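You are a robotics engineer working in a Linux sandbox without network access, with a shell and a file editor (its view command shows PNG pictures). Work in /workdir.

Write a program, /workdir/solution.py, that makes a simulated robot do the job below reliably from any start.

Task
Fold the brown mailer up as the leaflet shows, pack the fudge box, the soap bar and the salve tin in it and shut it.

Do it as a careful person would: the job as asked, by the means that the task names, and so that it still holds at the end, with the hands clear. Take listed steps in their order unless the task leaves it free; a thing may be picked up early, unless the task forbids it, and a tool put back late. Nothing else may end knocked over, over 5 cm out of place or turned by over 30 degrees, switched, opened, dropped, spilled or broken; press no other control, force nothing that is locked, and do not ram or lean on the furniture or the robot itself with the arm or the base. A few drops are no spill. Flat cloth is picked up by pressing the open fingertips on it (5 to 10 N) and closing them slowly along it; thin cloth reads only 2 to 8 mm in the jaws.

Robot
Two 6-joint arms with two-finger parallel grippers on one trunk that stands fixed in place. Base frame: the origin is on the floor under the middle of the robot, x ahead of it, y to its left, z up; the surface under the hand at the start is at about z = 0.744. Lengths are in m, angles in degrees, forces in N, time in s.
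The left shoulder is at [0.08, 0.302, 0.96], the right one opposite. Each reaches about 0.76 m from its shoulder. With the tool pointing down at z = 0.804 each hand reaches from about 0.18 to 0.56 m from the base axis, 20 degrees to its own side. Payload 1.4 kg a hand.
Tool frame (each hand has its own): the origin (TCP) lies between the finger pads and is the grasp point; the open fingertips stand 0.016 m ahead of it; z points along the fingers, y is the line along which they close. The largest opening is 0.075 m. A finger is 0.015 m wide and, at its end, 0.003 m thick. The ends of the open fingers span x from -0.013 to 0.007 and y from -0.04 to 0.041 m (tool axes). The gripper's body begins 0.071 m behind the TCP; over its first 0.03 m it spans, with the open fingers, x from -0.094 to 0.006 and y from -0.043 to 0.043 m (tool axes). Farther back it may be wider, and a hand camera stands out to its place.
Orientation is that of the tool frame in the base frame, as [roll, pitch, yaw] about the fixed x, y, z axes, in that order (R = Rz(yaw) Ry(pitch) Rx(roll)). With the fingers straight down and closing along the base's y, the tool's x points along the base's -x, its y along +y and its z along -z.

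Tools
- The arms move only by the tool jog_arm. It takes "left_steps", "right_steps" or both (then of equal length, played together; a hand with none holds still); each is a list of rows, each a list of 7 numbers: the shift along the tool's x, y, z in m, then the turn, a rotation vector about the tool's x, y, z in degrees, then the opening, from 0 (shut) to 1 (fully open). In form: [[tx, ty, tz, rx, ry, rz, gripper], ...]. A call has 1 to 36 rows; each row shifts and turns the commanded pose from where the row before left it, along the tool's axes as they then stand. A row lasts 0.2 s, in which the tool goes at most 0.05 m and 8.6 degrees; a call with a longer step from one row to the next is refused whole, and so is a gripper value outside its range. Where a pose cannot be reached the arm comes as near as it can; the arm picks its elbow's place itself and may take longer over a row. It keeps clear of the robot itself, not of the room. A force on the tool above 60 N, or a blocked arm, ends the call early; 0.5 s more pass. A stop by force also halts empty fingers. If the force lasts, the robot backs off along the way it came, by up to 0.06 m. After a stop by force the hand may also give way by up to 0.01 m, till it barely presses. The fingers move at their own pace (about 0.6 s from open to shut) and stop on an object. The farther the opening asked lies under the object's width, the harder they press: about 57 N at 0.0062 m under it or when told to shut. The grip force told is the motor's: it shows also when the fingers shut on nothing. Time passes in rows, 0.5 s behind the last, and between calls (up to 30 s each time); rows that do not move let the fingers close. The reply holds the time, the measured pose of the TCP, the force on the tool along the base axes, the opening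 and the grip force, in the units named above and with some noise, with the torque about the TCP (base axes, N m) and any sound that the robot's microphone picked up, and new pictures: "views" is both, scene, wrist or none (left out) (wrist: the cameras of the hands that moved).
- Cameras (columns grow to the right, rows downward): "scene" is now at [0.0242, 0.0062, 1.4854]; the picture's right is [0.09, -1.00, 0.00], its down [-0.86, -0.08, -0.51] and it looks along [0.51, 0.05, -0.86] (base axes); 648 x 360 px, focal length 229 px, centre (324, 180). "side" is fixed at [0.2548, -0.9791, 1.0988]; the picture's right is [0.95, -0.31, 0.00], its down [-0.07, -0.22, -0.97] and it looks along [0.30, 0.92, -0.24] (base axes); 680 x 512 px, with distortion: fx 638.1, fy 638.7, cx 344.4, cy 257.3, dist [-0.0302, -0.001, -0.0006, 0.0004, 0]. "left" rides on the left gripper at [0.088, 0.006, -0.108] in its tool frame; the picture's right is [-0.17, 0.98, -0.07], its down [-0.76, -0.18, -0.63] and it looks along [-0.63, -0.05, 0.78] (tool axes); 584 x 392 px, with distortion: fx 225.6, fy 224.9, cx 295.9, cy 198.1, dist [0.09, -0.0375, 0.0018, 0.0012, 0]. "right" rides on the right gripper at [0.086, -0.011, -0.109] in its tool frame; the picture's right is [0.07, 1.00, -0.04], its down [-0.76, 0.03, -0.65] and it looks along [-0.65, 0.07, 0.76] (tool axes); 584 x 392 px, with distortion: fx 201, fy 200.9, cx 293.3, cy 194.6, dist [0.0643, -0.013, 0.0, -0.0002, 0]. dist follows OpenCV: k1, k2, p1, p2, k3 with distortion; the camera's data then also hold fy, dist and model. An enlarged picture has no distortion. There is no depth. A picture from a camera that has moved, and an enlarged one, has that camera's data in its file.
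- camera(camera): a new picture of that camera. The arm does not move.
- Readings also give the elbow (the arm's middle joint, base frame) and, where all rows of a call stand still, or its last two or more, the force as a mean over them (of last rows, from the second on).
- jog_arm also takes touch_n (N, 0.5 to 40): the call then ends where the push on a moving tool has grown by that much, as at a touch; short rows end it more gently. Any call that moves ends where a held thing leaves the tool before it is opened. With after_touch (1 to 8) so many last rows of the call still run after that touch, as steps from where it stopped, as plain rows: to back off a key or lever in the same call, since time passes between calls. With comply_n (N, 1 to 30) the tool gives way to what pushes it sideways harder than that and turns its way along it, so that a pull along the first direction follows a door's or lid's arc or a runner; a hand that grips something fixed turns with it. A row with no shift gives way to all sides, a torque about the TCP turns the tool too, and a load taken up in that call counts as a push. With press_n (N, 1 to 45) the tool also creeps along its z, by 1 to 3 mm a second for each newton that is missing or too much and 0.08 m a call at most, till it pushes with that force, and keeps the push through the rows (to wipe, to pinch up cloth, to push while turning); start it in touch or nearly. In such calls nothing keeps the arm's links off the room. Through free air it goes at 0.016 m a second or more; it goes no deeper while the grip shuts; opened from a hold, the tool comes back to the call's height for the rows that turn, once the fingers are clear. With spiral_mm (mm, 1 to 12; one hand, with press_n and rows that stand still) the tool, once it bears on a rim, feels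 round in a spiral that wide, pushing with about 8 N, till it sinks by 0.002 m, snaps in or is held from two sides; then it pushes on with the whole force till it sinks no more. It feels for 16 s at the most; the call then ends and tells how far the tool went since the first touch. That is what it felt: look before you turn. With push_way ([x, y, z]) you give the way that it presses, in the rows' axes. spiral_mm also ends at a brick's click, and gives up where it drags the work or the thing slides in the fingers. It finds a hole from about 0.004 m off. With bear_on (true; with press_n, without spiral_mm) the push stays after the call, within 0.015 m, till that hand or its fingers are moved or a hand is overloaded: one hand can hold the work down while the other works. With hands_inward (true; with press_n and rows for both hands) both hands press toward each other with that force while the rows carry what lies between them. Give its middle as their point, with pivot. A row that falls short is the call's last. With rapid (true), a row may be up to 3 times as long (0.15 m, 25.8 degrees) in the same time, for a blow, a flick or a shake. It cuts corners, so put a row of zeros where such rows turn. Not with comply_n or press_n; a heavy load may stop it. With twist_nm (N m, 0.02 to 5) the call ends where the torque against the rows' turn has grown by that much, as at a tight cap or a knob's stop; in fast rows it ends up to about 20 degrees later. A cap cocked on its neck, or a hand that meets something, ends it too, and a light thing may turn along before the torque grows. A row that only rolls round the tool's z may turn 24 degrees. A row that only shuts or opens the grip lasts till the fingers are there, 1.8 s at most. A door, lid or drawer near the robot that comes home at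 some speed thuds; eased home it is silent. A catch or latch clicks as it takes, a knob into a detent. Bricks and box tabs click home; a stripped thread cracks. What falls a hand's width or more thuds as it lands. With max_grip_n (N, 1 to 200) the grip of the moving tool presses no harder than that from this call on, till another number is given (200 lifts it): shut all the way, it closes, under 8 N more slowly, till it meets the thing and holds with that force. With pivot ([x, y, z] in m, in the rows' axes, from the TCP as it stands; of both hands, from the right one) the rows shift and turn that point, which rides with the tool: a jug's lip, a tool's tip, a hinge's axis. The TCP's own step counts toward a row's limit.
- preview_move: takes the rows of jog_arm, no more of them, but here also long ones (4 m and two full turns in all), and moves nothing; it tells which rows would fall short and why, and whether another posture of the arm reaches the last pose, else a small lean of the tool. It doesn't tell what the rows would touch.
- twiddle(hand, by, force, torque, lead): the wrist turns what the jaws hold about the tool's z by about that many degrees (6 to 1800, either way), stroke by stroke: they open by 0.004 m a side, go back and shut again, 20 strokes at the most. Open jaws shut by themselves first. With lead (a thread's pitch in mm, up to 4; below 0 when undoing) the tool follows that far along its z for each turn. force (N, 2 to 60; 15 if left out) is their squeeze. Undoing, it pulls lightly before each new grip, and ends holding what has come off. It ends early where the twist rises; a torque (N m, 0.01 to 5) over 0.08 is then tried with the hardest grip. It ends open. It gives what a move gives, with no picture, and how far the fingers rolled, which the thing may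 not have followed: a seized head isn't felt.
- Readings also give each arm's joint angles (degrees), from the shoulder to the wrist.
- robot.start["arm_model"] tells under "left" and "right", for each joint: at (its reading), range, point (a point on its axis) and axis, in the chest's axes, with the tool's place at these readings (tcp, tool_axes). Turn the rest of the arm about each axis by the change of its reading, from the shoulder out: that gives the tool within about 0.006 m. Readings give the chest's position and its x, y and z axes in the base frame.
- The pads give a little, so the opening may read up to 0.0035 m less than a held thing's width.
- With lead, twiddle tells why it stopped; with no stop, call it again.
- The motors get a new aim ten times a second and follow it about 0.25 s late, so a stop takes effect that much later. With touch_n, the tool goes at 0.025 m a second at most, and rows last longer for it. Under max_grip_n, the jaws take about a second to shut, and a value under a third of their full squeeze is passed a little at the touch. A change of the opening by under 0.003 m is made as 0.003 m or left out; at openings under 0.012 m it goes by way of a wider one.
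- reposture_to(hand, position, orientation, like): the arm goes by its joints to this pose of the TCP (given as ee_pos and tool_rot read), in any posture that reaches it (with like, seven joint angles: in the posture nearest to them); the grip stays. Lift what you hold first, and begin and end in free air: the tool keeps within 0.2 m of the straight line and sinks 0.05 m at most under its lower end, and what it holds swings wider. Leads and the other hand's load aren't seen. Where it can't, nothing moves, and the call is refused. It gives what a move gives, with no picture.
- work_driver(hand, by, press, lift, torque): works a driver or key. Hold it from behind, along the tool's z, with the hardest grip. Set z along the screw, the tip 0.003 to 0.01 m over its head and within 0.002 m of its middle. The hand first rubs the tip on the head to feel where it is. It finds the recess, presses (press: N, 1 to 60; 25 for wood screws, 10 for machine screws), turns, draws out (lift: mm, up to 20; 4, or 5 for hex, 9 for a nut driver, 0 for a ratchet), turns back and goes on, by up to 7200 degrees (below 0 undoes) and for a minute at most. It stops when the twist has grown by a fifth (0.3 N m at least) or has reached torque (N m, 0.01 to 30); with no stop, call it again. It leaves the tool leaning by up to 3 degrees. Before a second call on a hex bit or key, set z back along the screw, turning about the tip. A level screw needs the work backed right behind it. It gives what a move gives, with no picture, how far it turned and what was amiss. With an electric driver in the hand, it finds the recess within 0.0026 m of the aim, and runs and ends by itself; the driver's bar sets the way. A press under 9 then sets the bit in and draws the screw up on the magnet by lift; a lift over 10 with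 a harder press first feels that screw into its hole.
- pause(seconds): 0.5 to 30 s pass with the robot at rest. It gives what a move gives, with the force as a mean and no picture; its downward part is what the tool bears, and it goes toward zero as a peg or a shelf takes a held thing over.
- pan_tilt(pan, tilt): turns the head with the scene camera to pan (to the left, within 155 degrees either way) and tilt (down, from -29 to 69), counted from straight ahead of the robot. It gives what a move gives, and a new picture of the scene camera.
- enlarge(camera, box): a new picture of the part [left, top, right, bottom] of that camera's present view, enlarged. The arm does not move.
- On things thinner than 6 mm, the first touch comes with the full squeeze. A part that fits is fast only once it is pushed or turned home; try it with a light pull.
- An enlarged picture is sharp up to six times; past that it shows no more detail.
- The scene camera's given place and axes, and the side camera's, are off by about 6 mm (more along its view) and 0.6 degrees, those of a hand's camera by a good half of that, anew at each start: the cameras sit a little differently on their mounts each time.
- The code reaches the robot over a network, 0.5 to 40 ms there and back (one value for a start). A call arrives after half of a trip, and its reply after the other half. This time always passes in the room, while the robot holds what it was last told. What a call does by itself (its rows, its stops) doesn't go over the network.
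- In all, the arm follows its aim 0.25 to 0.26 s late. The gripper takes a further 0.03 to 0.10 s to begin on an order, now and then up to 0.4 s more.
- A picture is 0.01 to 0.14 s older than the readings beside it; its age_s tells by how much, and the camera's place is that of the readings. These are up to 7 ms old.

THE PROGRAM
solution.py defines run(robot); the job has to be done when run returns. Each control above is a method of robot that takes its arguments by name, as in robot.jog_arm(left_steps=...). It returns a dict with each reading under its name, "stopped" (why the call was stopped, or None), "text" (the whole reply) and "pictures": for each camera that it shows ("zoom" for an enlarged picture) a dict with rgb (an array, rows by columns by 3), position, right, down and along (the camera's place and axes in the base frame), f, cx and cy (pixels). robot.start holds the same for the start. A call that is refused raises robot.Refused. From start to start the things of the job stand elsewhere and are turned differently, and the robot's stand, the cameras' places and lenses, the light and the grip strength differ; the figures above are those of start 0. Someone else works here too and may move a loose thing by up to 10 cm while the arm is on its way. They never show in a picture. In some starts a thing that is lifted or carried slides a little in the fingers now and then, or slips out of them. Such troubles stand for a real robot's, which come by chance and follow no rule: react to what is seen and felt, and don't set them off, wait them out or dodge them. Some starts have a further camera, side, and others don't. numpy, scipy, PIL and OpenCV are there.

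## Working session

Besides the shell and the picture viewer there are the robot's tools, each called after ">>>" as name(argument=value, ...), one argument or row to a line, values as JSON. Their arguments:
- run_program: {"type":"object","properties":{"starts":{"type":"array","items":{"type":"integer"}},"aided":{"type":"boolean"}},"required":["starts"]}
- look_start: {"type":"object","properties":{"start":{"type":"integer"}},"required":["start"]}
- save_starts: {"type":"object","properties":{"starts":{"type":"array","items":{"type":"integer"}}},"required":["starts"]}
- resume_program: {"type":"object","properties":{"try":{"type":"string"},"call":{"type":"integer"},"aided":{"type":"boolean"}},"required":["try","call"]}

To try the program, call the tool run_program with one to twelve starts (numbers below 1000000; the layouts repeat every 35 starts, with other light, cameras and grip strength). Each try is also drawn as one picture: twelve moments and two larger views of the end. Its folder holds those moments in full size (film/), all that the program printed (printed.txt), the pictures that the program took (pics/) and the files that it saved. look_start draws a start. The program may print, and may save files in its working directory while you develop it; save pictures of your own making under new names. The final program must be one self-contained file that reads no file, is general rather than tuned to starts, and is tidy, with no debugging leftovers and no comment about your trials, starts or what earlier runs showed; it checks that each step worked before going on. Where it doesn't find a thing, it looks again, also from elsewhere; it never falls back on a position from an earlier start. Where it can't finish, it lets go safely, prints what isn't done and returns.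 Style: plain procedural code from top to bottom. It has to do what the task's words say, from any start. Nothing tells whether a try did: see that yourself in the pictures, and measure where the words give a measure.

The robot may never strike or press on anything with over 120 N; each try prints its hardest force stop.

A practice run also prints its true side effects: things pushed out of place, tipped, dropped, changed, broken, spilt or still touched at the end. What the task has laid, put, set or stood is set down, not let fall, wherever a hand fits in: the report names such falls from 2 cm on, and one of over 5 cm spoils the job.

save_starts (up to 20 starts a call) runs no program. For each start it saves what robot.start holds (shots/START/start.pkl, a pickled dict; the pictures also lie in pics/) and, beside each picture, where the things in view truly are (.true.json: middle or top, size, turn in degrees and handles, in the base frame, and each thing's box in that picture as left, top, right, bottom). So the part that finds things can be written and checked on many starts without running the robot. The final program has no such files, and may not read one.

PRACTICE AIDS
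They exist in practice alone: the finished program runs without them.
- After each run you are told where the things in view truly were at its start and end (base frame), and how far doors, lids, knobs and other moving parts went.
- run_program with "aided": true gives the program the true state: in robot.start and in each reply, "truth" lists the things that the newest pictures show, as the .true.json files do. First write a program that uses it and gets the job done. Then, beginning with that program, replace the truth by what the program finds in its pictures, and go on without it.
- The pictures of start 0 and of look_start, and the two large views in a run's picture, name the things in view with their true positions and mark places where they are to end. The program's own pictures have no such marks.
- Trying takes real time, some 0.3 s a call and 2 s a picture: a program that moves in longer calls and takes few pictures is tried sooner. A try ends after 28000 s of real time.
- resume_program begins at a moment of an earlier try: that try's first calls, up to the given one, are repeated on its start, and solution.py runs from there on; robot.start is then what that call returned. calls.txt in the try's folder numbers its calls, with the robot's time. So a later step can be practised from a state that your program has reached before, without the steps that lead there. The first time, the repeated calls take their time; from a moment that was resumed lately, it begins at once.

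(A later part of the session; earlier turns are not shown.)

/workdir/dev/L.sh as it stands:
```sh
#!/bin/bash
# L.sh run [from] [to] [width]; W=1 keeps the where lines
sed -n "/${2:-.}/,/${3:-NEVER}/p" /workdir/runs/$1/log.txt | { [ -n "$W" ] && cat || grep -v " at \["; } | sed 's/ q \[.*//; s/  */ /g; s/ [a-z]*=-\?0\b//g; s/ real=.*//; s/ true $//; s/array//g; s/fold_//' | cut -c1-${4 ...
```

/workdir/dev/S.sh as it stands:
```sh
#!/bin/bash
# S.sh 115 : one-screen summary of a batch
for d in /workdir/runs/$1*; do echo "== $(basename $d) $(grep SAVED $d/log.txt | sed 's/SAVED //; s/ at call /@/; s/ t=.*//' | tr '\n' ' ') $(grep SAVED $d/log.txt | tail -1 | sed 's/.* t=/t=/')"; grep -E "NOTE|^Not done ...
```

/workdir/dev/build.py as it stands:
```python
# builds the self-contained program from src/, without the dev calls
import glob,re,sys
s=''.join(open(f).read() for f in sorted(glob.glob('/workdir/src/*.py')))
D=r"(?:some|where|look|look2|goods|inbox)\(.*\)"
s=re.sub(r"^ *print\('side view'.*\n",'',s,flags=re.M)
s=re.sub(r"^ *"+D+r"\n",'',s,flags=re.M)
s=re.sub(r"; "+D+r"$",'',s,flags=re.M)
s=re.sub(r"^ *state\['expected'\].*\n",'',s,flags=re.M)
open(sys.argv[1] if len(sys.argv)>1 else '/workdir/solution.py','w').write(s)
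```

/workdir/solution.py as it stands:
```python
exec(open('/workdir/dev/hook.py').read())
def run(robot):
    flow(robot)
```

>>> run_program(
  starts=[74,75,76,77,78,79,80,81,82,83,85,86],
  aided=true,
)

```text
start 74: the program ran to its end; ended at 744 s after 581 calls; force stops 0; side effects: none; picture: runs/117_start74/film.png
truly, at the start (base frame, m): brown mailer middle [0.371, 0.101, 0.733], turned -93.0 degrees; fudge box middle [0.513, 0.285, 0.741], turned -41.0 degrees; brown mailer inside top [0.375, 0.101, 0.735], turned -93.0 degrees; soap bar middle [0.264, 0.426, 0.742], turned 139.0 degrees; salve tin middle [0.269, -0.361, 0.741], turned 163.0 degrees; brown mailer right front ear middle [0.273, -0.015, 0.733], turned to -0.0 degrees (shut 90.0, open 0.0); brown mailer right outer wall middle [0.363, -0.03, 0.733], turned to -0.0 degrees (shut 90.0, open 0.0); brown mailer right wall top middle [0.361, -0.066, 0.733], turned to 0.0 degrees (shut 90.0, open 0.0); brown mailer right inner wall middle [0.359, -0.101, 0.733], turned to 0.0 degrees (shut 90.0, open 0.0); brown mailer front wall middle [0.28, 0.106, 0.733], turned to 0.0 degrees (shut 90.0, open 0.0); brown mailer left inner wall middle [0.383, 0.303, 0.733], turned to 0.0 degrees (shut 90.0, open 0.0); brown mailer left wall top middle [0.381, 0.267, 0.733], turned to 0.0 degrees (shut 90.0, open 0.0); brown mailer left front ear middle [0.288, 0.227, 0.733], turned to -0.0 degrees (shut 90.0, open 0.0); brown mailer left outer wall middle [0.378, 0.232, 0.733], turned to -0.0 degrees (shut 90.0, open 0.0); brown mailer right back ear middle [0.453, -0.025, 0.733], turned to 0.0 degrees (shut 90.0, open 0.0); brown mailer left back ear middle [0.468, 0.217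, 0.733], turned to 0.0 degrees (shut 90.0, open 0.0)
truly, at the end (base frame, m): soap bar middle [0.413, -0.059, 0.745], turned 2.0 degrees
truly, parts that move: brown mailer right front ear turns from 90 (shut) to 0 (open) degrees: -0 at the start, -76.8 to 161 on the way, 89.5 at the end; brown mailer right outer wall turns from 90 (shut) to 0 (open) degrees: -0 at the start, -0 to 90.4 on the way, 89.6 at the end; brown mailer right wall top turns from 90 (shut) to 0 (open) degrees: 0 at the start, -0.3 to 87 on the way, 86.1 at the end; brown mailer right inner wall turns from 90 (shut) to 0 (open) degrees: 0 at the start, 0 to 131.4 on the way, 93.2 at the end; brown mailer front wall turns from 90 (shut) to 0 (open) degrees: 0 at the start, 0 to 160.8 on the way, 89.4 at the end; brown mailer left inner wall turns from 90 (shut) to 0 (open) degrees: 0 at the start, 0 to 132.4 on the way, 94.3 at the end; brown mailer left wall top turns from 90 (shut) to 0 (open) degrees: 0 at the start, 0 to 86.2 on the way, 85.1 at the end; brown mailer left front ear turns from 90 (shut) to 0 (open) degrees: -0 at the start, -76.8 to 157.2 on the way, 89.5 at the end

start 75: the program ran to its end; ended at 925 s after 724 calls; force stops 2, the hardest at 60 N; side effects: none; picture: runs/117_start75/film.png
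truly, at the start (base frame, m): brown mailer middle [0.406, -0.059, 0.741], turned 144.0 degrees; fudge box middle [0.446, 0.377, 0.75], turned 34.0 degrees; brown mailer inside top [0.404, -0.062, 0.743], turned 144.0 degrees; soap bar middle [0.28, 0.287, 0.75], turned 15.0 degrees; salve tin middle [0.315, -0.46, 0.749], turned 4.0 degrees; brown mailer back wall middle [0.353, -0.133, 0.741], turned to -0.0 degrees (shut 90.0, open 0.0); brown mailer right front ear middle [0.36, 0.085, 0.741], turned to -0.0 degrees (shut 90.0, open 0.0); brown mailer right back ear middle [0.255, -0.061, 0.741], turned to 0.0 degrees (shut 90.0, open 0.0); brown mailer right wall top middle [0.271, 0.038, 0.741], turned to 0.0 degrees (shut 90.0, open 0.0); brown mailer right inner wall middle [0.242, 0.059, 0.741], turned to 0.0 degrees (shut 90.0, open 0.0); brown mailer right outer wall middle [0.3, 0.018, 0.741], turned to -0.0 degrees (shut 90.0, open 0.0); brown mailer lid middle [0.301, -0.206, 0.741], turned to -0.0 degrees (shut 90.0, open 0.0); brown mailer right lid wing middle [0.21, -0.142, 0.741], turned to 0.0 degrees (shut 90.0, open 0.0); brown mailer left back ear middle [0.452, -0.203, 0.741], turned to 0.0 degrees (shut 90.0, open 0.0); brown mailer front wall middle [0.459, 0.015, 0.741], turned to 0.0 degrees (shut 90.0, open 0.0); brown mailer left lid wing middle [0.391, -0.271, 0.741], turned to 0.0 degrees (shut 90.0, open 0.0)
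truly, at the end (base frame, m): soap bar middle [0.406, -0.054, 0.753], turned -1.0 degrees
truly, parts that move: brown mailer back wall turns from 90 (shut) to 0 (open) degrees: -0 at the start, -0 to 160.9 on the way, 91.1 at the end; brown mailer right front ear turns from 90 (shut) to 0 (open) degrees: -0 at the start, -74.5 to 156.2 on the way, 89.5 at the end; brown mailer right back ear turns from 90 (shut) to 0 (open) degrees: 0 at the start, -73.6 to 155.2 on the way, 89.5 at the end; brown mailer right wall top turns from 90 (shut) to 0 (open) degrees: 0 at the start, -0.3 to 85.7 on the way, 84.5 at the end; brown mailer right inner wall turns from 90 (shut) to 0 (open) degrees: 0 at the start, 0 to 135.3 on the way, 94.9 at the end; brown mailer right outer wall turns from 90 (shut) to 0 (open) degrees: -0 at the start, -0 to 90.6 on the way, 89.6 at the end; brown mailer lid turns from 90 (shut) to 0 (open) degrees: -0 at the start, -15.7 to 91.2 on the way, 91.2 at the end; brown mailer right lid wing turns from 90 (shut) to 0 (open) degrees: 0 at the start, 0 to 157.6 on the way, 90.7 at the end
FAILED laid 108 t=171 RuntimeError('an arm was stopped on its way') ['lay_square:278', 'push_blank:246', 'move:52', 'move:267']
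FAILED laid 147 t=234 RuntimeError('an arm was stopped on its way') ['lay_square:278', 'push_blank:249', 'move:52', 'move:267']

start 76: the program ran to its end; ended at 656 s after 439 calls; force stops 0; side effects: none; picture: runs/117_start76/film.png
truly, at the start (base frame, m): brown mailer middle [0.397, 0.009, 0.734], turned -66.0 degrees; fudge box middle [0.573, 0.34, 0.743], turned 180.0 degrees; brown mailer inside top [0.4, 0.011, 0.736], turned -66.0 degrees; soap bar middle [0.447, 0.308, 0.743], turned 122.0 degrees; salve tin middle [0.372, -0.271, 0.742], turned -60.0 degrees; brown mailer right front ear middle [0.364, -0.138, 0.734], turned to -0.0 degrees (shut 90.0, open 0.0); brown mailer front wall middle [0.313, -0.028, 0.734], turned to 0.0 degrees (shut 90.0, open 0.0); brown mailer left inner wall middle [0.314, 0.194, 0.734], turned to 0.0 degrees (shut 90.0, open 0.0); brown mailer left wall top middle [0.328, 0.161, 0.734], turned to 0.0 degrees (shut 90.0, open 0.0); brown mailer left back ear middle [0.429, 0.157, 0.734], turned to 0.0 degrees (shut 90.0, open 0.0); brown mailer left outer wall middle [0.343, 0.129, 0.734], turned to -0.0 degrees (shut 90.0, open 0.0); brown mailer right outer wall middle [0.45, -0.11, 0.734], turned to -0.0 degrees (shut 90.0, open 0.0); brown mailer left lid wing middle [0.517, 0.185, 0.734], turned to 0.0 degrees (shut 90.0, open 0.0); brown mailer right wall top middle [0.465, -0.143, 0.734], turned to 0.0 degrees (shut 90.0, open 0.0); brown mailer right inner wall middle [0.479, -0.175, 0.734], turned to 0.0 degrees (shut 90.0, open 0.0); brown mailer left front ear middle [0.265, 0.083, 0.734], turned to -0.0 degrees (shut 90.0, open 0.0)
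truly, at the end (base frame, m): brown mailer middle [0.416, -0.015, 0.734], turned -92.0 degrees; fudge box middle [0.559, 0.412, 0.743], turned 180.0 degrees; brown mailer inside top [0.42, -0.015, 0.736], turned -92.0 degrees; soap bar middle [0.363, 0.395, 0.743], turned 122.0 degrees; salve tin middle [0.348, -0.391, 0.742], turned -59.0 degrees
truly, parts that move: brown mailer right front ear turns from 90 (shut) to 0 (open) degrees: -0 at the start, -73.2 to 159.1 on the way, 91.9 at the end; brown mailer front wall turns from 90 (shut) to 0 (open) degrees: 0 at the start, 0 to 159.7 on the way, 90 at the end; brown mailer left inner wall turns from 90 (shut) to 0 (open) degrees: 0 at the start, 0 to 135.6 on the way, 75.9 at the end; brown mailer left wall top turns from 90 (shut) to 0 (open) degrees: 0 at the start, 0 to 65.6 on the way, 34.8 at the end; brown mailer left back ear turns from 90 (shut) to 0 (open) degrees: 0 at the start, -71 to 150.8 on the way, 87 at the end; brown mailer left outer wall turns from 90 (shut) to 0 (open) degrees: -0 at the start, -0 to 90.6 on the way, 51.7 at the end; brown mailer right outer wall turns from 90 (shut) to 0 (open) degrees: -0 at the start, -0 to 0.2 on the way, 0.1 at the end; brown mailer left lid wing turns from 90 (shut) to 0 (open) degrees: 0 at the start, 0 to 0.2 on the way, 0.2 at the end
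FAILED box 336 t=499 RuntimeError('the tabs of the left wall did not click home') ['fold_sides:142', 'latch_side:133']
FAILED box 385 t=574 RuntimeError('the left back ear does not stay in') ['fold_sides:140', 'raise_side:75', 'set_ears:60']
FAILED box 432 t=646 RuntimeError('the left back ear does not stay in') ['fold_sides:140', 'raise_side:75', 'set_ears:60']

start 77: the program ran to its end; ended at 612 s after 403 calls; force stops 1, the hardest at 65 N; side effects: none; picture: runs/117_start77/film.png
truly, at the start (base frame, m): brown mailer middle [0.43, -0.096, 0.749], turned 6.0 degrees; fudge box middle [0.646, 0.25, 0.758], turned -129.0 degrees; brown mailer inside top [0.429, -0.092, 0.751], turned 6.0 degrees; soap bar middle [0.499, 0.264, 0.758], turned -7.0 degrees; salve tin middle [0.378, -0.332, 0.757], turned 83.0 degrees; brown mailer left front ear middle [0.319, -0.199, 0.749], turned to -0.0 degrees (shut 90.0, open 0.0); brown mailer left lid wing middle [0.299, 0.073, 0.749], turned to 0.0 degrees (shut 90.0, open 0.0); brown mailer lid middle [0.41, 0.084, 0.749], turned to -0.0 degrees (shut 90.0, open 0.0); brown mailer left outer wall middle [0.3, -0.11, 0.749], turned to -0.0 degrees (shut 90.0, open 0.0); brown mailer front wall middle [0.44, -0.187, 0.749], turned to 0.0 degrees (shut 90.0, open 0.0); brown mailer tuck flap middle [0.4, 0.17, 0.749], turned to -0.0 degrees (shut 90.0, open 0.0); brown mailer left wall top middle [0.264, -0.114, 0.749], turned to 0.0 degrees (shut 90.0, open 0.0); brown mailer left back ear middle [0.299, -0.02, 0.749], turned to 0.0 degrees (shut 90.0, open 0.0); brown mailer left inner wall middle [0.229, -0.118, 0.749], turned to 0.0 degrees (shut 90.0, open 0.0); brown mailer back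 wall middle [0.42, -0.005, 0.749], turned to -0.0 degrees (shut 90.0, open 0.0); brown mailer right lid wing middle [0.52, 0.097, 0.749], turned to 0.0 degrees (shut 90.0, open 0.0)
truly, at the end (base frame, m): brown mailer middle [0.423, -0.003, 0.749], turned -91.0 degrees; fudge box middle [0.433, 0.447, 0.758], turned -128.0 degrees; brown mailer inside top [0.427, -0.003, 0.751], turned -91.0 degrees; soap bar middle [0.558, 0.421, 0.758], turned -7.0 degrees; salve tin middle [0.378, -0.332, 0.757], turned 83.0 degrees
truly, parts that move: brown mailer left front ear turns from 90 (shut) to 0 (open) degrees: -0 at the start, -75.3 to 160.6 on the way, 90.1 at the end; brown mailer left lid wing turns from 90 (shut) to 0 (open) degrees: 0 at the start, 0 to 0.2 on the way, 0.2 at the end; brown mailer lid turns from 90 (shut) to 0 (open) degrees: -0 at the start, -20.4 to 3.6 on the way, -6.9 at the end; brown mailer left outer wall turns from 90 (shut) to 0 (open) degrees: -0 at the start, -0 to 90.6 on the way, 51.7 at the end; brown mailer front wall turns from 90 (shut) to 0 (open) degrees: 0 at the start, 0 to 160.4 on the way, 88 at the end; brown mailer tuck flap turns from 90 (shut) to 0 (open) degrees: -0 at the start, -0 to 43.2 on the way, 19 at the end; brown mailer left wall top turns from 90 (shut) to 0 (open) degrees: 0 at the start, 0 to 59.9 on the way, 32.8 at the end; brown mailer left back ear turns from 90 (shut) to 0 (open) degrees: 0 at the start, -68.7 to 153.4 on the way, 88.5 at the end
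FAILED box 304 t=458 RuntimeError('the tabs of the left wall did not click home') ['fold_sides:142', 'latch_side:133']
FAILED box 347 t=526 RuntimeError('an arm was stopped on its way') ['fold_sides:140', 'raise_side:75', 'set_ears:57', 'fold_ear:256', 'work:52', 'move:52', 'move:267']
FAILED box 396 t=602 RuntimeError('the left back ear does not stay in') ['fold_sides:140', 'raise_side:75', 'set_ears:60']

start 78: the program ran to its end; ended at 873 s after 556 calls; force stops 0; side effects: none; picture: runs/117_start78/film.png
truly, at the start (base frame, m): brown mailer middle [0.368, 0.042, 0.74], turned 1.0 degrees; fudge box middle [0.269, 0.497, 0.75], turned 164.0 degrees; brown mailer inside top [0.368, 0.046, 0.742], turned 1.0 degrees; soap bar middle [0.511, 0.309, 0.749], turned 45.0 degrees; salve tin middle [0.492, -0.259, 0.748], turned 139.0 degrees; brown mailer lid middle [0.364, 0.223, 0.74], turned to -0.0 degrees (shut 90.0, open 0.0); brown mailer left lid wing middle [0.253, 0.222, 0.74], turned to 0.0 degrees (shut 90.0, open 0.0); brown mailer tuck flap middle [0.363, 0.31, 0.74], turned to -0.0 degrees (shut 90.0, open 0.0); brown mailer back wall middle [0.366, 0.134, 0.74], turned to -0.0 degrees (shut 90.0, open 0.0); brown mailer left back ear middle [0.245, 0.13, 0.74], turned to 0.0 degrees (shut 90.0, open 0.0); brown mailer right lid wing middle [0.476, 0.226, 0.74], turned to 0.0 degrees (shut 90.0, open 0.0); brown mailer right back ear middle [0.487, 0.134, 0.74], turned to 0.0 degrees (shut 90.0, open 0.0); brown mailer left outer wall middle [0.237, 0.04, 0.74], turned to -0.0 degrees (shut 90.0, open 0.0); brown mailer left wall top middle [0.201, 0.039, 0.74], turned to -0.0 degrees (shut 90.0, open 0.0); brown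 mailer left inner wall middle [0.166, 0.038, 0.74], turned to -0.0 degrees (shut 90.0, open 0.0); brown mailer right outer wall middle [0.499, 0.044, 0.74], turned to -0.0 degrees (shut 90.0, open 0.0)
truly, at the end (base frame, m): brown mailer middle [0.413, -0.01, 0.74], turned -92.0 degrees; fudge box middle [0.269, 0.497, 0.75], turned 164.0 degrees; brown mailer inside top [0.417, -0.01, 0.742], turned -92.0 degrees; soap bar middle [0.554, 0.419, 0.749], turned 45.0 degrees; salve tin middle [0.449, -0.332, 0.748], turned 138.0 degrees
truly, parts that move: brown mailer lid turns from 90 (shut) to 0 (open) degrees: -0 at the start, -18.4 to 1.7 on the way, -5.3 at the end; brown mailer left lid wing turns from 90 (shut) to 0 (open) degrees: 0 at the start, 0 to 0.2 on the way, 0.2 at the end; brown mailer tuck flap turns from 90 (shut) to 0 (open) degrees: -0 at the start, -0 to 38 on the way, 16.5 at the end; brown mailer back wall turns from 90 (shut) to 0 (open) degrees: -0 at the start, -0 to 158.5 on the way, 84.9 at the end; brown mailer left back ear turns from 90 (shut) to 0 (open) degrees: 0 at the start, -65.9 to 152 on the way, 90.1 at the end; brown mailer right lid wing turns from 90 (shut) to 0 (open) degrees: 0 at the start, 0 to 0.1 on the way, 0.1 at the end; brown mailer right back ear turns from 90 (shut) to 0 (open) degrees: 0 at the start, -65.9 to 152.9 on the way, 88.1 at the end; brown mailer left outer wall turns from 90 (shut) to 0 (open) degrees: -0 at the start, -0 to 90.4 on the way, 51.7 at the end
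FAILED front 212 t=372 RuntimeError('the front wall does not stay up') ['fold_front_wall:175']
FAILED box 453 t=715 RuntimeError('the tabs of the left wall did not click home') ['fold_sides:142', 'latch_side:133']
FAILED box 502 t=789 RuntimeError('the left back ear does not stay in') ['fold_sides:140', 'raise_side:75', 'set_ears:60']
FAILED box 549 t=862 RuntimeError('the left back ear does not stay in') ['fold_sides:140', 'raise_side:75', 'set_ears:60']

start 79: the program ran to its end; ended at 798 s after 604 calls; force stops 0; side effects: none; picture: runs/117_start79/film.png
truly, at the start (base frame, m): brown mailer middle [0.514, 0.026, 0.75], turned 158.0 degrees; fudge box middle [0.431, 0.39, 0.759], turned 112.0 degrees; brown mailer inside top [0.512, 0.022, 0.752], turned 158.0 degrees; soap bar middle [0.441, 0.298, 0.759], turned -143.0 degrees; salve tin middle [0.505, -0.401, 0.759], turned -76.0 degrees; brown mailer right lid wing middle [0.343, -0.101, 0.75], turned to 0.0 degrees (shut 90.0, open 0.0); brown mailer right back ear middle [0.367, -0.013, 0.75], turned to 0.0 degrees (shut 90.0, open 0.0); brown mailer lid middle [0.446, -0.142, 0.75], turned to -0.0 degrees (shut 90.0, open 0.0); brown mailer tuck flap middle [0.414, -0.222, 0.75], turned to -0.0 degrees (shut 90.0, open 0.0); brown mailer right inner wall middle [0.326, 0.101, 0.75], turned to 0.0 degrees (shut 90.0, open 0.0); brown mailer right wall top middle [0.359, 0.088, 0.75], turned to 0.0 degrees (shut 90.0, open 0.0); brown mailer right outer wall middle [0.392, 0.075, 0.75], turned to -0.0 degrees (shut 90.0, open 0.0); brown mailer back wall middle [0.479, -0.059, 0.75], turned to -0.0 degrees (shut 90.0, open 0.0); brown mailer right front ear middle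 [0.435, 0.155, 0.75], turned to -0.0 degrees (shut 90.0, open 0.0); brown mailer left lid wing middle [0.549, -0.184, 0.75], turned to 0.0 degrees (shut 90.0, open 0.0); brown mailer left back ear middle [0.592, -0.103, 0.75], turned to 0.0 degrees (shut 90.0, open 0.0)
truly, at the end (base frame, m): soap bar middle [0.417, -0.068, 0.762], turned 179.0 degrees
truly, parts that move: brown mailer right lid wing turns from 90 (shut) to 0 (open) degrees: 0 at the start, 0 to 159.8 on the way, 92 at the end; brown mailer right back ear turns from 90 (shut) to 0 (open) degrees: 0 at the start, -74.9 to 157.1 on the way, 89.5 at the end; brown mailer lid turns from 90 (shut) to 0 (open) degrees: -0 at the start, -17.1 to 91.2 on the way, 91.2 at the end; brown mailer tuck flap turns from 90 (shut) to 0 (open) degrees: -0 at the start, -0 to 123.7 on the way, 88.4 at the end; brown mailer right inner wall turns from 90 (shut) to 0 (open) degrees: 0 at the start, 0 to 111.6 on the way, 90.7 at the end; brown mailer right wall top turns from 90 (shut) to 0 (open) degrees: 0 at the start, -0.4 to 92.1 on the way, 88.6 at the end; brown mailer right outer wall turns from 90 (shut) to 0 (open) degrees: -0 at the start, -0 to 90.4 on the way, 89.6 at the end; brown mailer back wall turns from 90 (shut) to 0 (open) degrees: -0 at the start, -0 to 161.6 on the way, 91.1 at the end

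start 80: the program ran to its end; ended at 627 s after 423 calls; force stops 0; side effects: none; picture: runs/117_start80/film.png
truly, at the start (base frame, m): brown mailer middle [0.33, -0.006, 0.735], turned -120.0 degrees; fudge box middle [0.667, 0.114, 0.743], turned 141.0 degrees; brown mailer inside top [0.334, -0.008, 0.737], turned -120.0 degrees; soap bar middle [0.417, 0.366, 0.743], turned 162.0 degrees; salve tin middle [0.387, -0.34, 0.744], turned -169.0 degrees; brown mailer right outer wall middle [0.266, -0.12, 0.735], turned to -0.0 degrees (shut 90.0, open 0.0); brown mailer right back ear middle [0.349, -0.156, 0.735], turned to 0.0 degrees (shut 90.0, open 0.0); brown mailer right wall top middle [0.248, -0.151, 0.735], turned to 0.0 degrees (shut 90.0, open 0.0); brown mailer back wall middle [0.41, -0.051, 0.735], turned to -0.0 degrees (shut 90.0, open 0.0); brown mailer right inner wall middle [0.231, -0.182, 0.735], turned to 0.0 degrees (shut 90.0, open 0.0); brown mailer right front ear middle [0.192, -0.067, 0.735], turned to -0.0 degrees (shut 90.0, open 0.0); brown mailer right lid wing middle [0.434, -0.192, 0.735], turned to 0.0 degrees (shut 90.0, open 0.0); brown mailer left front ear middle [0.312, 0.144, 0.735], turned to -0.0 degrees (shut 90.0, open 0.0); brown mailer front wall middle [0.251, 0.039, 0.735], turned to 0.0 degrees (shut 90.0, open 0.0); brown mailer lid middle [0.488, -0.095, 0.735], turned to -0.0 degrees (shut 90.0, open 0.0); brown mailer left outer wall middle [0.395, 0.108, 0.735], turned to -0.0 degrees (shut 90.0, open 0.0)
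truly, at the end (base frame, m): brown mailer middle [0.411, -0.012, 0.735], turned -92.0 degrees; fudge box middle [0.555, 0.411, 0.743], turned 141.0 degrees; brown mailer inside top [0.415, -0.012, 0.737], turned -92.0 degrees; soap bar middle [0.363, 0.432, 0.743], turned 162.0 degrees; salve tin middle [0.387, -0.34, 0.744], turned -169.0 degrees
truly, parts that move: brown mailer right outer wall turns from 90 (shut) to 0 (open) degrees: -0 at the start, -0 to 0.5 on the way, 0.3 at the end; brown mailer right back ear turns from 90 (shut) to 0 (open) degrees: 0 at the start, -62.3 to 151.2 on the way, 87.1 at the end; brown mailer right wall top turns from 90 (shut) to 0 (open) degrees: 0 at the start, -0.3 to 0 on the way, -0.3 at the end; brown mailer back wall turns from 90 (shut) to 0 (open) degrees: -0 at the start, -0 to 157.3 on the way, 82.4 at the end; brown mailer right inner wall turns from 90 (shut) to 0 (open) degrees: 0 at the start, 0 to 0.4 on the way, 0.3 at the end; brown mailer right front ear turns from 90 (shut) to 0 (open) degrees: -0 at the start, -71.1 to 152.1 on the way, 87.8 at the end; brown mailer right lid wing turns from 90 (shut) to 0 (open) degrees: 0 at the start, 0 to 0.1 on the way, 0.1 at the end; brown mailer left front ear turns from 90 (shut) to 0 (open) degrees: -0 at the start, -71.1 to 153.8 on the way, 89 at the end
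FAILED box 320 t=466 RuntimeError('the tabs of the left wall did not click home') ['fold_sides:142', 'latch_side:133']
FAILED box 369 t=542 RuntimeError('the left back ear does not stay in') ['fold_sides:140', 'raise_side:75', 'set_ears:60']
FAILED box 416 t=616 RuntimeError('the left back ear does not stay in') ['fold_sides:140', 'raise_side:75', 'set_ears:60']

start 81: the program ran to its end; ended at 728 s after 548 calls; force stops 0; side effects: none; picture: runs/117_start81/film.png
truly, at the start (base frame, m): brown mailer middle [0.444, 0.094, 0.735], turned -86.0 degrees; fudge box middle [0.401, 0.395, 0.744], turned 48.0 degrees; brown mailer inside top [0.448, 0.095, 0.737], turned -86.0 degrees; soap bar middle [0.574, 0.326, 0.743], turned 165.0 degrees; salve tin middle [0.498, -0.377, 0.744], turned -126.0 degrees; brown mailer right front ear middle [0.362, -0.033, 0.735], turned to -0.0 degrees (shut 90.0, open 0.0); brown mailer right wall top middle [0.456, -0.072, 0.735], turned to 0.0 degrees (shut 90.0, open 0.0); brown mailer right outer wall middle [0.453, -0.036, 0.735], turned to -0.0 degrees (shut 90.0, open 0.0); brown mailer right inner wall middle [0.458, -0.107, 0.735], turned to 0.0 degrees (shut 90.0, open 0.0); brown mailer front wall middle [0.353, 0.088, 0.735], turned to 0.0 degrees (shut 90.0, open 0.0); brown mailer right back ear middle [0.542, -0.02, 0.735], turned to 0.0 degrees (shut 90.0, open 0.0); brown mailer back wall middle [0.536, 0.101, 0.735], turned to -0.0 degrees (shut 90.0, open 0.0); brown mailer left front ear middle [0.346, 0.209, 0.735], turned to -0.0 degrees (shut 90.0, open 0.0); brown mailer left inner wall middle [0.43, 0.296, 0.735], turned to 0.0 degrees (shut 90.0, open 0.0); brown mailer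 right lid wing middle [0.633, -0.004, 0.735], turned to 0.0 degrees (shut 90.0, open 0.0); brown mailer left outer wall middle [0.435, 0.225, 0.735], turned to -0.0 degrees (shut 90.0, open 0.0)
truly, at the end (base frame, m): soap bar middle [0.417, -0.048, 0.746], turned -178.0 degrees
truly, parts that move: brown mailer right front ear turns from 90 (shut) to 0 (open) degrees: -0 at the start, -76.1 to 157.5 on the way, 89.5 at the end; brown mailer right wall top turns from 90 (shut) to 0 (open) degrees: 0 at the start, -0.4 to 93.5 on the way, 89 at the end; brown mailer right outer wall turns from 90 (shut) to 0 (open) degrees: -0 at the start, -0 to 90.4 on the way, 89.6 at the end; brown mailer right inner wall turns from 90 (shut) to 0 (open) degrees: 0 at the start, 0 to 111.9 on the way, 90.4 at the end; brown mailer front wall turns from 90 (shut) to 0 (open) degrees: 0 at the start, 0 to 160.6 on the way, 89.3 at the end; brown mailer right back ear turns from 90 (shut) to 0 (open) degrees: 0 at the start, -69.8 to 155.5 on the way, 89.5 at the end; brown mailer back wall turns from 90 (shut) to 0 (open) degrees: -0 at the start, -0 to 160 on the way, 91.1 at the end; brown mailer left front ear turns from 90 (shut) to 0 (open) degrees: -0 at the start, -76.1 to 157.7 on the way, 89.5 at the end

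start 82: the program ran to its end; ended at 661 s after 431 calls; force stops 0; side effects: none; picture: runs/117_start82/film.png
truly, at the start (base frame, m): brown mailer middle [0.455, -0.061, 0.736], turned -107.0 degrees; fudge box middle [0.453, 0.235, 0.745], turned -136.0 degrees; brown mailer inside top [0.459, -0.062, 0.738], turned -107.0 degrees; soap bar middle [0.633, 0.269, 0.745], turned -46.0 degrees; salve tin middle [0.394, -0.505, 0.744], turned 43.0 degrees; brown mailer right front ear middle [0.333, -0.151, 0.736], turned to -0.0 degrees (shut 90.0, open 0.0); brown mailer right wall top middle [0.406, -0.221, 0.736], turned to 0.0 degrees (shut 90.0, open 0.0); brown mailer right inner wall middle [0.396, -0.254, 0.736], turned to 0.0 degrees (shut 90.0, open 0.0); brown mailer right outer wall middle [0.417, -0.186, 0.736], turned to -0.0 degrees (shut 90.0, open 0.0); brown mailer right back ear middle [0.506, -0.203, 0.736], turned to 0.0 degrees (shut 90.0, open 0.0); brown mailer front wall middle [0.368, -0.034, 0.736], turned to 0.0 degrees (shut 90.0, open 0.0); brown mailer back wall middle [0.543, -0.088, 0.736], turned to -0.0 degrees (shut 90.0, open 0.0); brown mailer right lid wing middle [0.597, -0.22, 0.736], turned to 0.0 degrees (shut 90.0, open 0.0); brown mailer left front ear middle [0.404, 0.081, 0.736], turned to -0.0 degrees (shut 90.0, open 0.0); brown mailer lid middle [0.629, -0.114, 0.736], turned to -0.0 degrees (shut 90.0, open 0.0); brown mailer left outer wall middle [0.493, 0.064, 0.736], turned to -0.0 degrees (shut 90.0, open 0.0)
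truly, at the end (base frame, m): brown mailer middle [0.409, -0.016, 0.736], turned -93.0 degrees; fudge box middle [0.397, 0.424, 0.745], turned -136.0 degrees; brown mailer inside top [0.413, -0.017, 0.738], turned -93.0 degrees; soap bar middle [0.633, 0.269, 0.745], turned -46.0 degrees; salve tin middle [0.394, -0.505, 0.744], turned 43.0 degrees
truly, parts that move: brown mailer right front ear turns from 90 (shut) to 0 (open) degrees: -0 at the start, -74 to 155.3 on the way, 89.8 at the end; brown mailer right wall top turns from 90 (shut) to 0 (open) degrees: 0 at the start, -0.3 to 0 on the way, -0.3 at the end; brown mailer right inner wall turns from 90 (shut) to 0 (open) degrees: 0 at the start, 0 to 0.4 on the way, 0.3 at the end; brown mailer right outer wall turns from 90 (shut) to 0 (open) degrees: -0 at the start, -0.1 to 0.3 on the way, 0.2 at the end; brown mailer right back ear turns from 90 (shut) to 0 (open) degrees: 0 at the start, -73.1 to 151.5 on the way, 87.4 at the end; brown mailer front wall turns from 90 (shut) to 0 (open) degrees: 0 at the start, 0 to 160 on the way, 89.6 at the end; brown mailer back wall turns from 90 (shut) to 0 (open) degrees: -0 at the start, -0 to 160.9 on the way, 84.5 at the end; brown mailer right lid wing turns from 90 (shut) to 0 (open) degrees: 0 at the start, 0 to 0.1 on the way, -0 at the end
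FAILED box 328 t=499 RuntimeError('the tabs of the left wall did not click home') ['fold_sides:142', 'latch_side:133']
FAILED box 377 t=576 RuntimeError('the left back ear does not stay in') ['fold_sides:140', 'raise_side:75', 'set_ears:60']
FAILED box 424 t=650 RuntimeError('the left back ear does not stay in') ['fold_sides:140', 'raise_side:75', 'set_ears:60']

start 83: the program ran to its end; ended at 582 s after 389 calls; force stops 0; side effects: none; picture: runs/117_start83/film.png
truly, at the start (base frame, m): brown mailer middle [0.442, -0.123, 0.749], turned 12.0 degrees; fudge box middle [0.301, 0.318, 0.758], turned 84.0 degrees; brown mailer inside top [0.441, -0.119, 0.75], turned 12.0 degrees; soap bar middle [0.468, 0.259, 0.757], turned -89.0 degrees; salve tin middle [0.555, -0.322, 0.756], turned -10.0 degrees; brown mailer tuck flap middle [0.388, 0.139, 0.749], turned to -0.0 degrees (shut 90.0, open 0.0); brown mailer left lid wing middle [0.296, 0.033, 0.749], turned to 0.0 degrees (shut 90.0, open 0.0); brown mailer left wall top middle [0.278, -0.157, 0.749], turned to -0.0 degrees (shut 90.0, open 0.0); brown mailer lid middle [0.405, 0.055, 0.749], turned to -0.0 degrees (shut 90.0, open 0.0); brown mailer left outer wall middle [0.313, -0.15, 0.749], turned to -0.0 degrees (shut 90.0, open 0.0); brown mailer left inner wall middle [0.243, -0.164, 0.749], turned to -0.0 degrees (shut 90.0, open 0.0); brown mailer left front ear middle [0.341, -0.236, 0.749], turned to -0.0 degrees (shut 90.0, open 0.0); brown mailer left back ear middle [0.305, -0.059, 0.749], turned to 0.0 degrees (shut 90.0, open 0.0); brown mailer back wall middle [0.423, -0.033, 0.749], turned to -0.0 degrees (shut 90.0, open 0.0); brown mailer right lid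 wing middle [0.514, 0.077, 0.749], turned to 0.0 degrees (shut 90.0, open 0.0); brown mailer front wall middle [0.46, -0.213, 0.749], turned to 0.0 degrees (shut 90.0, open 0.0)
truly, at the end (base frame, m): brown mailer middle [0.42, -0.016, 0.749], turned -93.0 degrees; fudge box middle [0.324, 0.392, 0.758], turned 84.0 degrees; brown mailer inside top [0.424, -0.016, 0.75], turned -93.0 degrees; soap bar middle [0.566, 0.405, 0.757], turned -68.0 degrees; salve tin middle [0.555, -0.322, 0.756], turned -10.0 degrees
truly, parts that move: brown mailer tuck flap turns from 90 (shut) to 0 (open) degrees: -0 at the start, -0 to 44.9 on the way, 20 at the end; brown mailer left lid wing turns from 90 (shut) to 0 (open) degrees: 0 at the start, 0 to 0.1 on the way, -0 at the end; brown mailer left wall top turns from 90 (shut) to 0 (open) degrees: -0 at the start, -0 to 60 on the way, 33.4 at the end; brown mailer lid turns from 90 (shut) to 0 (open) degrees: -0 at the start, -16.6 to 1.9 on the way, -3.5 at the end; brown mailer left outer wall turns from 90 (shut) to 0 (open) degrees: -0 at the start, -0 to 90.5 on the way, 51.7 at the end; brown mailer left inner wall turns from 90 (shut) to 0 (open) degrees: -0 at the start, -0 to 128.8 on the way, 72.6 at the end; brown mailer left front ear turns from 90 (shut) to 0 (open) degrees: -0 at the start, -76.5 to 158.8 on the way, 90 at the end; brown mailer left back ear turns from 90 (shut) to 0 (open) degrees: 0 at the start, -72.4 to 153.6 on the way, 88.6 at the end
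FAILED box 286 t=424 RuntimeError('the tabs of the left wall did not click home') ['fold_sides:142', 'latch_side:133']
FAILED box 335 t=499 RuntimeError('the left back ear does not stay in') ['fold_sides:140', 'raise_side:75', 'set_ears:60']
FAILED box 382 t=571 RuntimeError('the left back ear does not stay in') ['fold_sides:140', 'raise_side:75', 'set_ears:60']

start 85: the program ran to its end; ended at 803 s after 606 calls; force stops 1, the hardest at 83 N; side effects: none; picture: runs/117_start85/film.png
truly, at the start (base frame, m): brown mailer middle [0.473, 0.179, 0.749], turned 166.0 degrees; fudge box middle [0.376, 0.466, 0.758], turned -155.0 degrees; brown mailer inside top [0.472, 0.175, 0.751], turned 166.0 degrees; soap bar middle [0.297, 0.413, 0.758], turned 136.0 degrees; salve tin middle [0.431, -0.269, 0.757], turned -144.0 degrees; brown mailer right lid wing middle [0.322, 0.029, 0.749], turned to 0.0 degrees (shut 90.0, open 0.0); brown mailer right front ear middle [0.377, 0.296, 0.749], turned to -0.0 degrees (shut 90.0, open 0.0); brown mailer right wall top middle [0.311, 0.219, 0.749], turned to 0.0 degrees (shut 90.0, open 0.0); brown mailer right inner wall middle [0.277, 0.227, 0.749], turned to 0.0 degrees (shut 90.0, open 0.0); brown mailer right outer wall middle [0.346, 0.21, 0.749], turned to -0.0 degrees (shut 90.0, open 0.0); brown mailer right back ear middle [0.334, 0.12, 0.749], turned to 0.0 degrees (shut 90.0, open 0.0); brown mailer lid middle [0.43, 0.003, 0.749], turned to -0.0 degrees (shut 90.0, open 0.0); brown mailer tuck flap middle [0.409, -0.081, 0.749], turned to -0.0 degrees (shut 90.0, open 0.0); brown mailer front wall middle [0.495, 0.268, 0.749], turned to 0.0 degrees (shut 90.0, open 0.0); brown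 mailer back wall middle [0.451, 0.09, 0.749], turned to -0.0 degrees (shut 90.0, open 0.0); brown mailer left lid wing middle [0.538, -0.024, 0.749], turned to 0.0 degrees (shut 90.0, open 0.0)
truly, at the end (base frame, m): soap bar middle [0.422, -0.048, 0.761], turned -177.0 degrees; salve tin middle [0.418, 0.011, 0.76], turned -67.0 degrees
truly, parts that move: brown mailer right lid wing turns from 90 (shut) to 0 (open) degrees: 0 at the start, 0 to 160.3 on the way, 92.2 at the end; brown mailer right front ear turns from 90 (shut) to 0 (open) degrees: -0 at the start, -75.4 to 163.6 on the way, 89.5 at the end; brown mailer right wall top turns from 90 (shut) to 0 (open) degrees: 0 at the start, -1 to 90.1 on the way, 89.1 at the end; brown mailer right inner wall turns from 90 (shut) to 0 (open) degrees: 0 at the start, 0 to 111.7 on the way, 90.2 at the end; brown mailer right outer wall turns from 90 (shut) to 0 (open) degrees: -0 at the start, -0 to 90.4 on the way, 89.6 at the end; brown mailer right back ear turns from 90 (shut) to 0 (open) degrees: 0 at the start, -30.4 to 152 on the way, 89.5 at the end; brown mailer lid turns from 90 (shut) to 0 (open) degrees: -0 at the start, -1.3 to 91.4 on the way, 91.4 at the end; brown mailer tuck flap turns from 90 (shut) to 0 (open) degrees: -0 at the start, -0 to 128.4 on the way, 88.2 at the end
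FAILED back 182 t=284 RuntimeError('an arm was stopped on its way') ['fold_back_wall:210', 'press_on:37', 'move:52', 'move:267']

start 86: the program ran to its end; ended at 794 s after 642 calls; force stops 0; side effects: none; picture: runs/117_start86/film.png
truly, at the start (base frame, m): brown mailer middle [0.422, 0.034, 0.741], turned -159.0 degrees; fudge box middle [0.433, 0.453, 0.749], turned -133.0 degrees; brown mailer inside top [0.424, 0.03, 0.742], turned -159.0 degrees; soap bar middle [0.362, 0.304, 0.749], turned 94.0 degrees; salve tin middle [0.347, -0.277, 0.749], turned 31.0 degrees; brown mailer right wall top middle [0.267, -0.027, 0.741], turned to -0.0 degrees (shut 90.0, open 0.0); brown mailer right outer wall middle [0.3, -0.014, 0.741], turned to -0.0 degrees (shut 90.0, open 0.0); brown mailer right inner wall middle [0.234, -0.04, 0.741], turned to -0.0 degrees (shut 90.0, open 0.0); brown mailer right back ear middle [0.342, -0.094, 0.741], turned to 0.0 degrees (shut 90.0, open 0.0); brown mailer right front ear middle [0.277, 0.074, 0.741], turned to -0.0 degrees (shut 90.0, open 0.0); brown mailer right lid wing middle [0.385, -0.176, 0.741], turned to 0.0 degrees (shut 90.0, open 0.0); brown mailer back wall middle [0.456, -0.051, 0.741], turned to -0.0 degrees (shut 90.0, open 0.0); brown mailer front wall middle [0.389, 0.119, 0.741], turned to 0.0 degrees (shut 90.0, open 0.0); brown mailer lid middle [0.489, -0.135, 0.741], turned to -0.0 degrees (shut 90.0, open 0.0); brown mailer left front ear middle [0.502, 0.162, 0.741], turned to -0.0 degrees (shut 90.0, open 0.0); brown mailer left outer wall middle [0.544, 0.082, 0.741], turned to -0.0 degrees (shut 90.0, open 0.0)
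truly, at the end (base frame, m): soap bar middle [0.402, -0.05, 0.752], turned 2.0 degrees
truly, parts that move: brown mailer right wall top turns from 90 (shut) to 0 (open) degrees: -0 at the start, -0.3 to 91.6 on the way, 89.3 at the end; brown mailer right outer wall turns from 90 (shut) to 0 (open) degrees: -0 at the start, -0 to 90.4 on the way, 89.6 at the end; brown mailer right inner wall turns from 90 (shut) to 0 (open) degrees: -0 at the start, -0 to 111 on the way, 90.1 at the end; brown mailer right back ear turns from 90 (shut) to 0 (open) degrees: 0 at the start, -74.8 to 155 on the way, 89.5 at the end; brown mailer right front ear turns from 90 (shut) to 0 (open) degrees: -0 at the start, -74.1 to 154.2 on the way, 89.5 at the end; brown mailer right lid wing turns from 90 (shut) to 0 (open) degrees: 0 at the start, 0 to 159.8 on the way, 91.8 at the end; brown mailer back wall turns from 90 (shut) to 0 (open) degrees: -0 at the start, -0 to 161.3 on the way, 91.1 at the end; brown mailer front wall turns from 90 (shut) to 0 (open) degrees: 0 at the start, 0 to 160 on the way, 89.2 at the end
```

```bash
cd /workdir; dev/S.sh 117 0 | cut -c1-200; for s in 76 83 74 79; do echo "== $s"; W=1 dev/L.sh 117_start$s "SAVED ears" "FAILED\|SAVED box" 150 | grep -A12 "^raise_side" | head -11; done
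```

```text
== 117_start74 cal@37 clear@57 92 blank [379. -23.] -14.4 | laid@94 front@125 back@164 ears@251 box@374 packed@470 wings@535 shut@581  t=744 real=1586
   goods [('fudge', [-59, 4, 12], 89, 0), ('soap', [56, 4, 13], 92, 0), ('salve', [-2, 5, 12], -16, 0)]
     rwt=86 fw=89 lwt=85 bw=91 l=91 t=88
== 117_start75 cal@37 clear@65 laid@206 front@237 back@273 ears@360 box@485 packed@583 wings@672 shut@724  t=925 real=1713
   goods [('fudge', [-63, 3, 13], 88, 0), ('soap', [55, 8, 13], 90, 0), ('salve', [-7, 2, 12], -172, 0)]
     bw=91 rwt=84 l=91 fw=89 t=88 lwt=88
== 117_start76 cal@37 clear@77 134 blank [370. -26.] -13.5 | laid@136 front@167 back@203 ears@282  t=434 real=715
== 117_start77 cal@37 clear@76 92 blank [389. -24.] -13.3 | laid@94 front@125 back@160 ears@247  t=390 real=703
== 117_start78 cal@37 clear@68 85 blank [377. -20.] -12.4 | laid@87 front@252 back@287 ears@374  t=620 real=1177
== 117_start79 cal@37 clear@68 131 blank [390. -30.] -12.1 | laid@133 front@164 back@202 ears@281 box@396 packed@493 wings@558 shut@604  t=798 real=1541
   goods [('fudge', [-60, 0, 13], -91, 0), ('soap', [56, 8, 13], -90, 0), ('salve', [-3, 2, 13], 46, 0)]
     l=91 t=88 rwt=89 bw=91 fw=89 lwt=87
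== 117_start80 cal@37 clear@75 119 blank [372. -14.] -14.6 | laid@121 front@152 back@187 ears@266  t=400 real=690
== 117_start81 cal@37 clear@57 91 blank [388. -28.] -13.4 | laid@93 front@125 back@163 ears@242 box@357 packed@437 wings@502 shut@548  t=728 real=1432
   goods [('fudge', [-57, 6, 13], 89, 0), ('soap', [56, 8, 12], -89, 0), ('salve', [-1, 0, 13], 51, 0)]
     rwt=89 fw=89 bw=91 lwt=81 l=91 t=88
== 117_start82 cal@37 clear@57 121 blank [377. -14.] -17.1 | laid@123 front@154 back@189 ears@268  t=427 real=693
== 117_start83 cal@37 clear@68 85 blank [387. -25.] -12.5 | laid@87 front@118 back@153 ears@232  t=364 real=642
== 117_start85 cal@37 clear@54 131 blank [384. -34.] -13.8 | laid@133 front@167 back@221 ears@300 box@415 packed@495 wings@560 shut@606  t=803 real=1676
   goods [('fudge', [-59, 2, 13], -91, 0), ('soap', [57, 3, 13], -87, 0), ('salve', [-3, -1, 12], 22, 0)]
     rwt=89 l=91 t=88 fw=89 bw=91 lwt=84
== 117_start86 cal@37 clear@67 126 blank [380. -17.] -16.7 | laid@128 front@159 back@197 ears@276 box@404 packed@501 wings@590 shut@642  t=794 real=1624
   goods [('fudge', [-56, 4, 13], -92, 0), ('soap', [56, 5, 13], 91, 0), ('salve', [1, 4, 13], 59, 0)]
     rwt=89 bw=91 fw=89 l=91 lwt=86 t=88
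== 76
raise_side 308 t=470 moved 0,0,0.0 low=82 lwt=27 liw=15 | err -0.2,-2.0,-0.1 true lwt=13 liw=32
310 left at [-76.1 -1.2 27.2] err [3.2 1.8 4.7] F [ 0.6 3.7 -4.7] gap 30.2
 fw=92 liw=136 lwt=23 lbe=90 low=90 lfe=90 bw=88
314 left at [-93.7 -1.5 30.9] err [-0.4 1.5 6.4] F [ 3. 2.8 -5.9] gap 18.7
 fw=91 liw=130 lwt=42 lbe=90 low=91 lfe=90 bw=88
318 left at [-99.4 -4.5 28.2] err [-5.1 -1.5 1.7] F [ 4.8 5.3 -11.9] gap 16.9
 fw=91 liw=121 lwt=58 lbe=90 low=90 lfe=90 bw=88
323 left at [-99.1 -4.8 24.1] err [-4.8 -1.8 -2.4] F [ 7.4 5.6 -10.7] gap 17.7
 fw=91 liw=115 lwt=65 lbe=90 low=90 lfe=90 bw=88
328 left at [-98.8 -5. 21. ] err [-4.5 -2. -5.5] F [ 7. 5.5 -9.2] gap 18.2
 fw=91 liw=114 lwt=66 lbe=90 low=90 lfe=90 bw=88
== 83
raise_side 252 t=390 moved 1,-0,-0.0 low=79 lwt=35 liw=16 | err 1.2,-0.4,0.4 true l=-3 lfe=92 lwt=11 liw=41
254 left at [-78.9 -5.5 22.2] err [ 0.4 -2.5 -0.3] F [-1.1 0.7 0.1] gap 29.9
 lwt=34 l=-3 low=90 liw=129 lfe=92 lbe=90 bw=83 fw=91
258 left at [-97.9 -6.2 26.5] err [-4.6 -3.2 2. ] F [ 3. 2.4 -5.1] gap 15.3
 lwt=54 l=-3 low=90 liw=125 lfe=90 lbe=90 bw=84 fw=91
262 left at [-101.4 -9. 24. ] err [-7.1 -6. -2.5] F [ 6. 4.7 -10.2] gap 18.7
 lwt=59 l=-3 low=90 liw=120 lfe=90 lbe=90 bw=84 fw=91
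266 NOTE ['stopped in row 6 (left hand): the held thing left the tool; the commanded pose is now the measured one'] stopped in row 6 (left hand): the 
270 left at [-101.5 -8.5 24.2] err [-7.2 -5.5 -2.3] F [ 5.6 3.5 -10.1] gap 18.0
 lwt=60 l=-3 low=90 liw=120 lfe=90 lbe=90 bw=84 fw=91
274 NOTE ['stopped in row 6 (left hand): the held thing left the tool; the commanded pose is now the measured one'] stopped in row 6 (left hand): the 
== 74
raise_side 277 t=422 moved -0,0,0.0 low=80 lwt=34 liw=15 | err 0.3,1.0,0.4 true lwt=11 liw=39
279 left at [-77.8 -7.2 21.9] err [ 1.5 -4.2 -0.6] F [-2.1 2. 0.5] gap 30.2
 fw=91 liw=132 lwt=30 lfe=90 low=90 lbe=90 bw=88
283 left at [-97.1 -5.6 25.5] err [-3.8 -2.6 1. ] F [ 3.7 2.9 -4. ] gap 15.1
 fw=91 liw=122 lwt=58 lfe=90 low=90 lbe=90 bw=88
287 left at [-98.8 -9.4 22.4] err [-4.5 -6.4 -4.1] F [ 4.5 2.9 -10. ] gap 18.7
 fw=91 liw=115 lwt=65 lfe=90 low=90 lbe=90 bw=88
291 NOTE ['stopped in row 6 (left hand): the held thing left the tool; the commanded pose is now the measured one'] stopped in row 6 (left hand): the 
295 NOTE ['heard: click, click'] None
295 left at [-96.9 -7.9 20.6] err [-2.6 -4.9 -5.9] F [ 5.6 3.8 -9. ] gap 18.7
 fw=91 liw=100 lwt=80 lfe=90 low=90 lbe=90 bw=88
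== 79
raise_side 307 t=474 moved 0,0,0.0 low=78 lwt=13 liw=14 | err -0.1,-0.0,0.5 true low=82 liw=38
309 left at [-78.4 -6.3 22. ] err [ 0.9 -3.3 -0.5] F [-1.9 2.6 0.8] gap 29.8
 l=-3 bw=89 lbe=90 fw=91 lfe=90 low=90 lwt=32 liw=132
313 left at [-96.7 -5.3 26.2] err [-3.4 -2.3 1.7] F [ 3.2 2.7 -4. ] gap 15.4
 l=-3 bw=89 lbe=90 fw=91 lfe=90 low=90 lwt=57 liw=122
317 NOTE ['heard: click, click'] None
317 left at [-94.6 -5.6 23.4] err [-0.3 -2.6 -3.1] F [ 5.8 4.3 -9.8] gap 18.1
 l=-3 bw=89 lbe=90 fw=91 lfe=90 low=90 lwt=81 liw=100
release 327 t=494 moved 2,2,-0.5 | err -0.5,0.3,0.1 true lwt=78 liw=101
 lbe=90 lfe=90 low=90 lwt=78 liw=101
333 left at [-92.1 -8.2 61.7] err [-2.1 -5.2 -6.8] F [ -0.3 0.9 -23.8] gap 0.0
```

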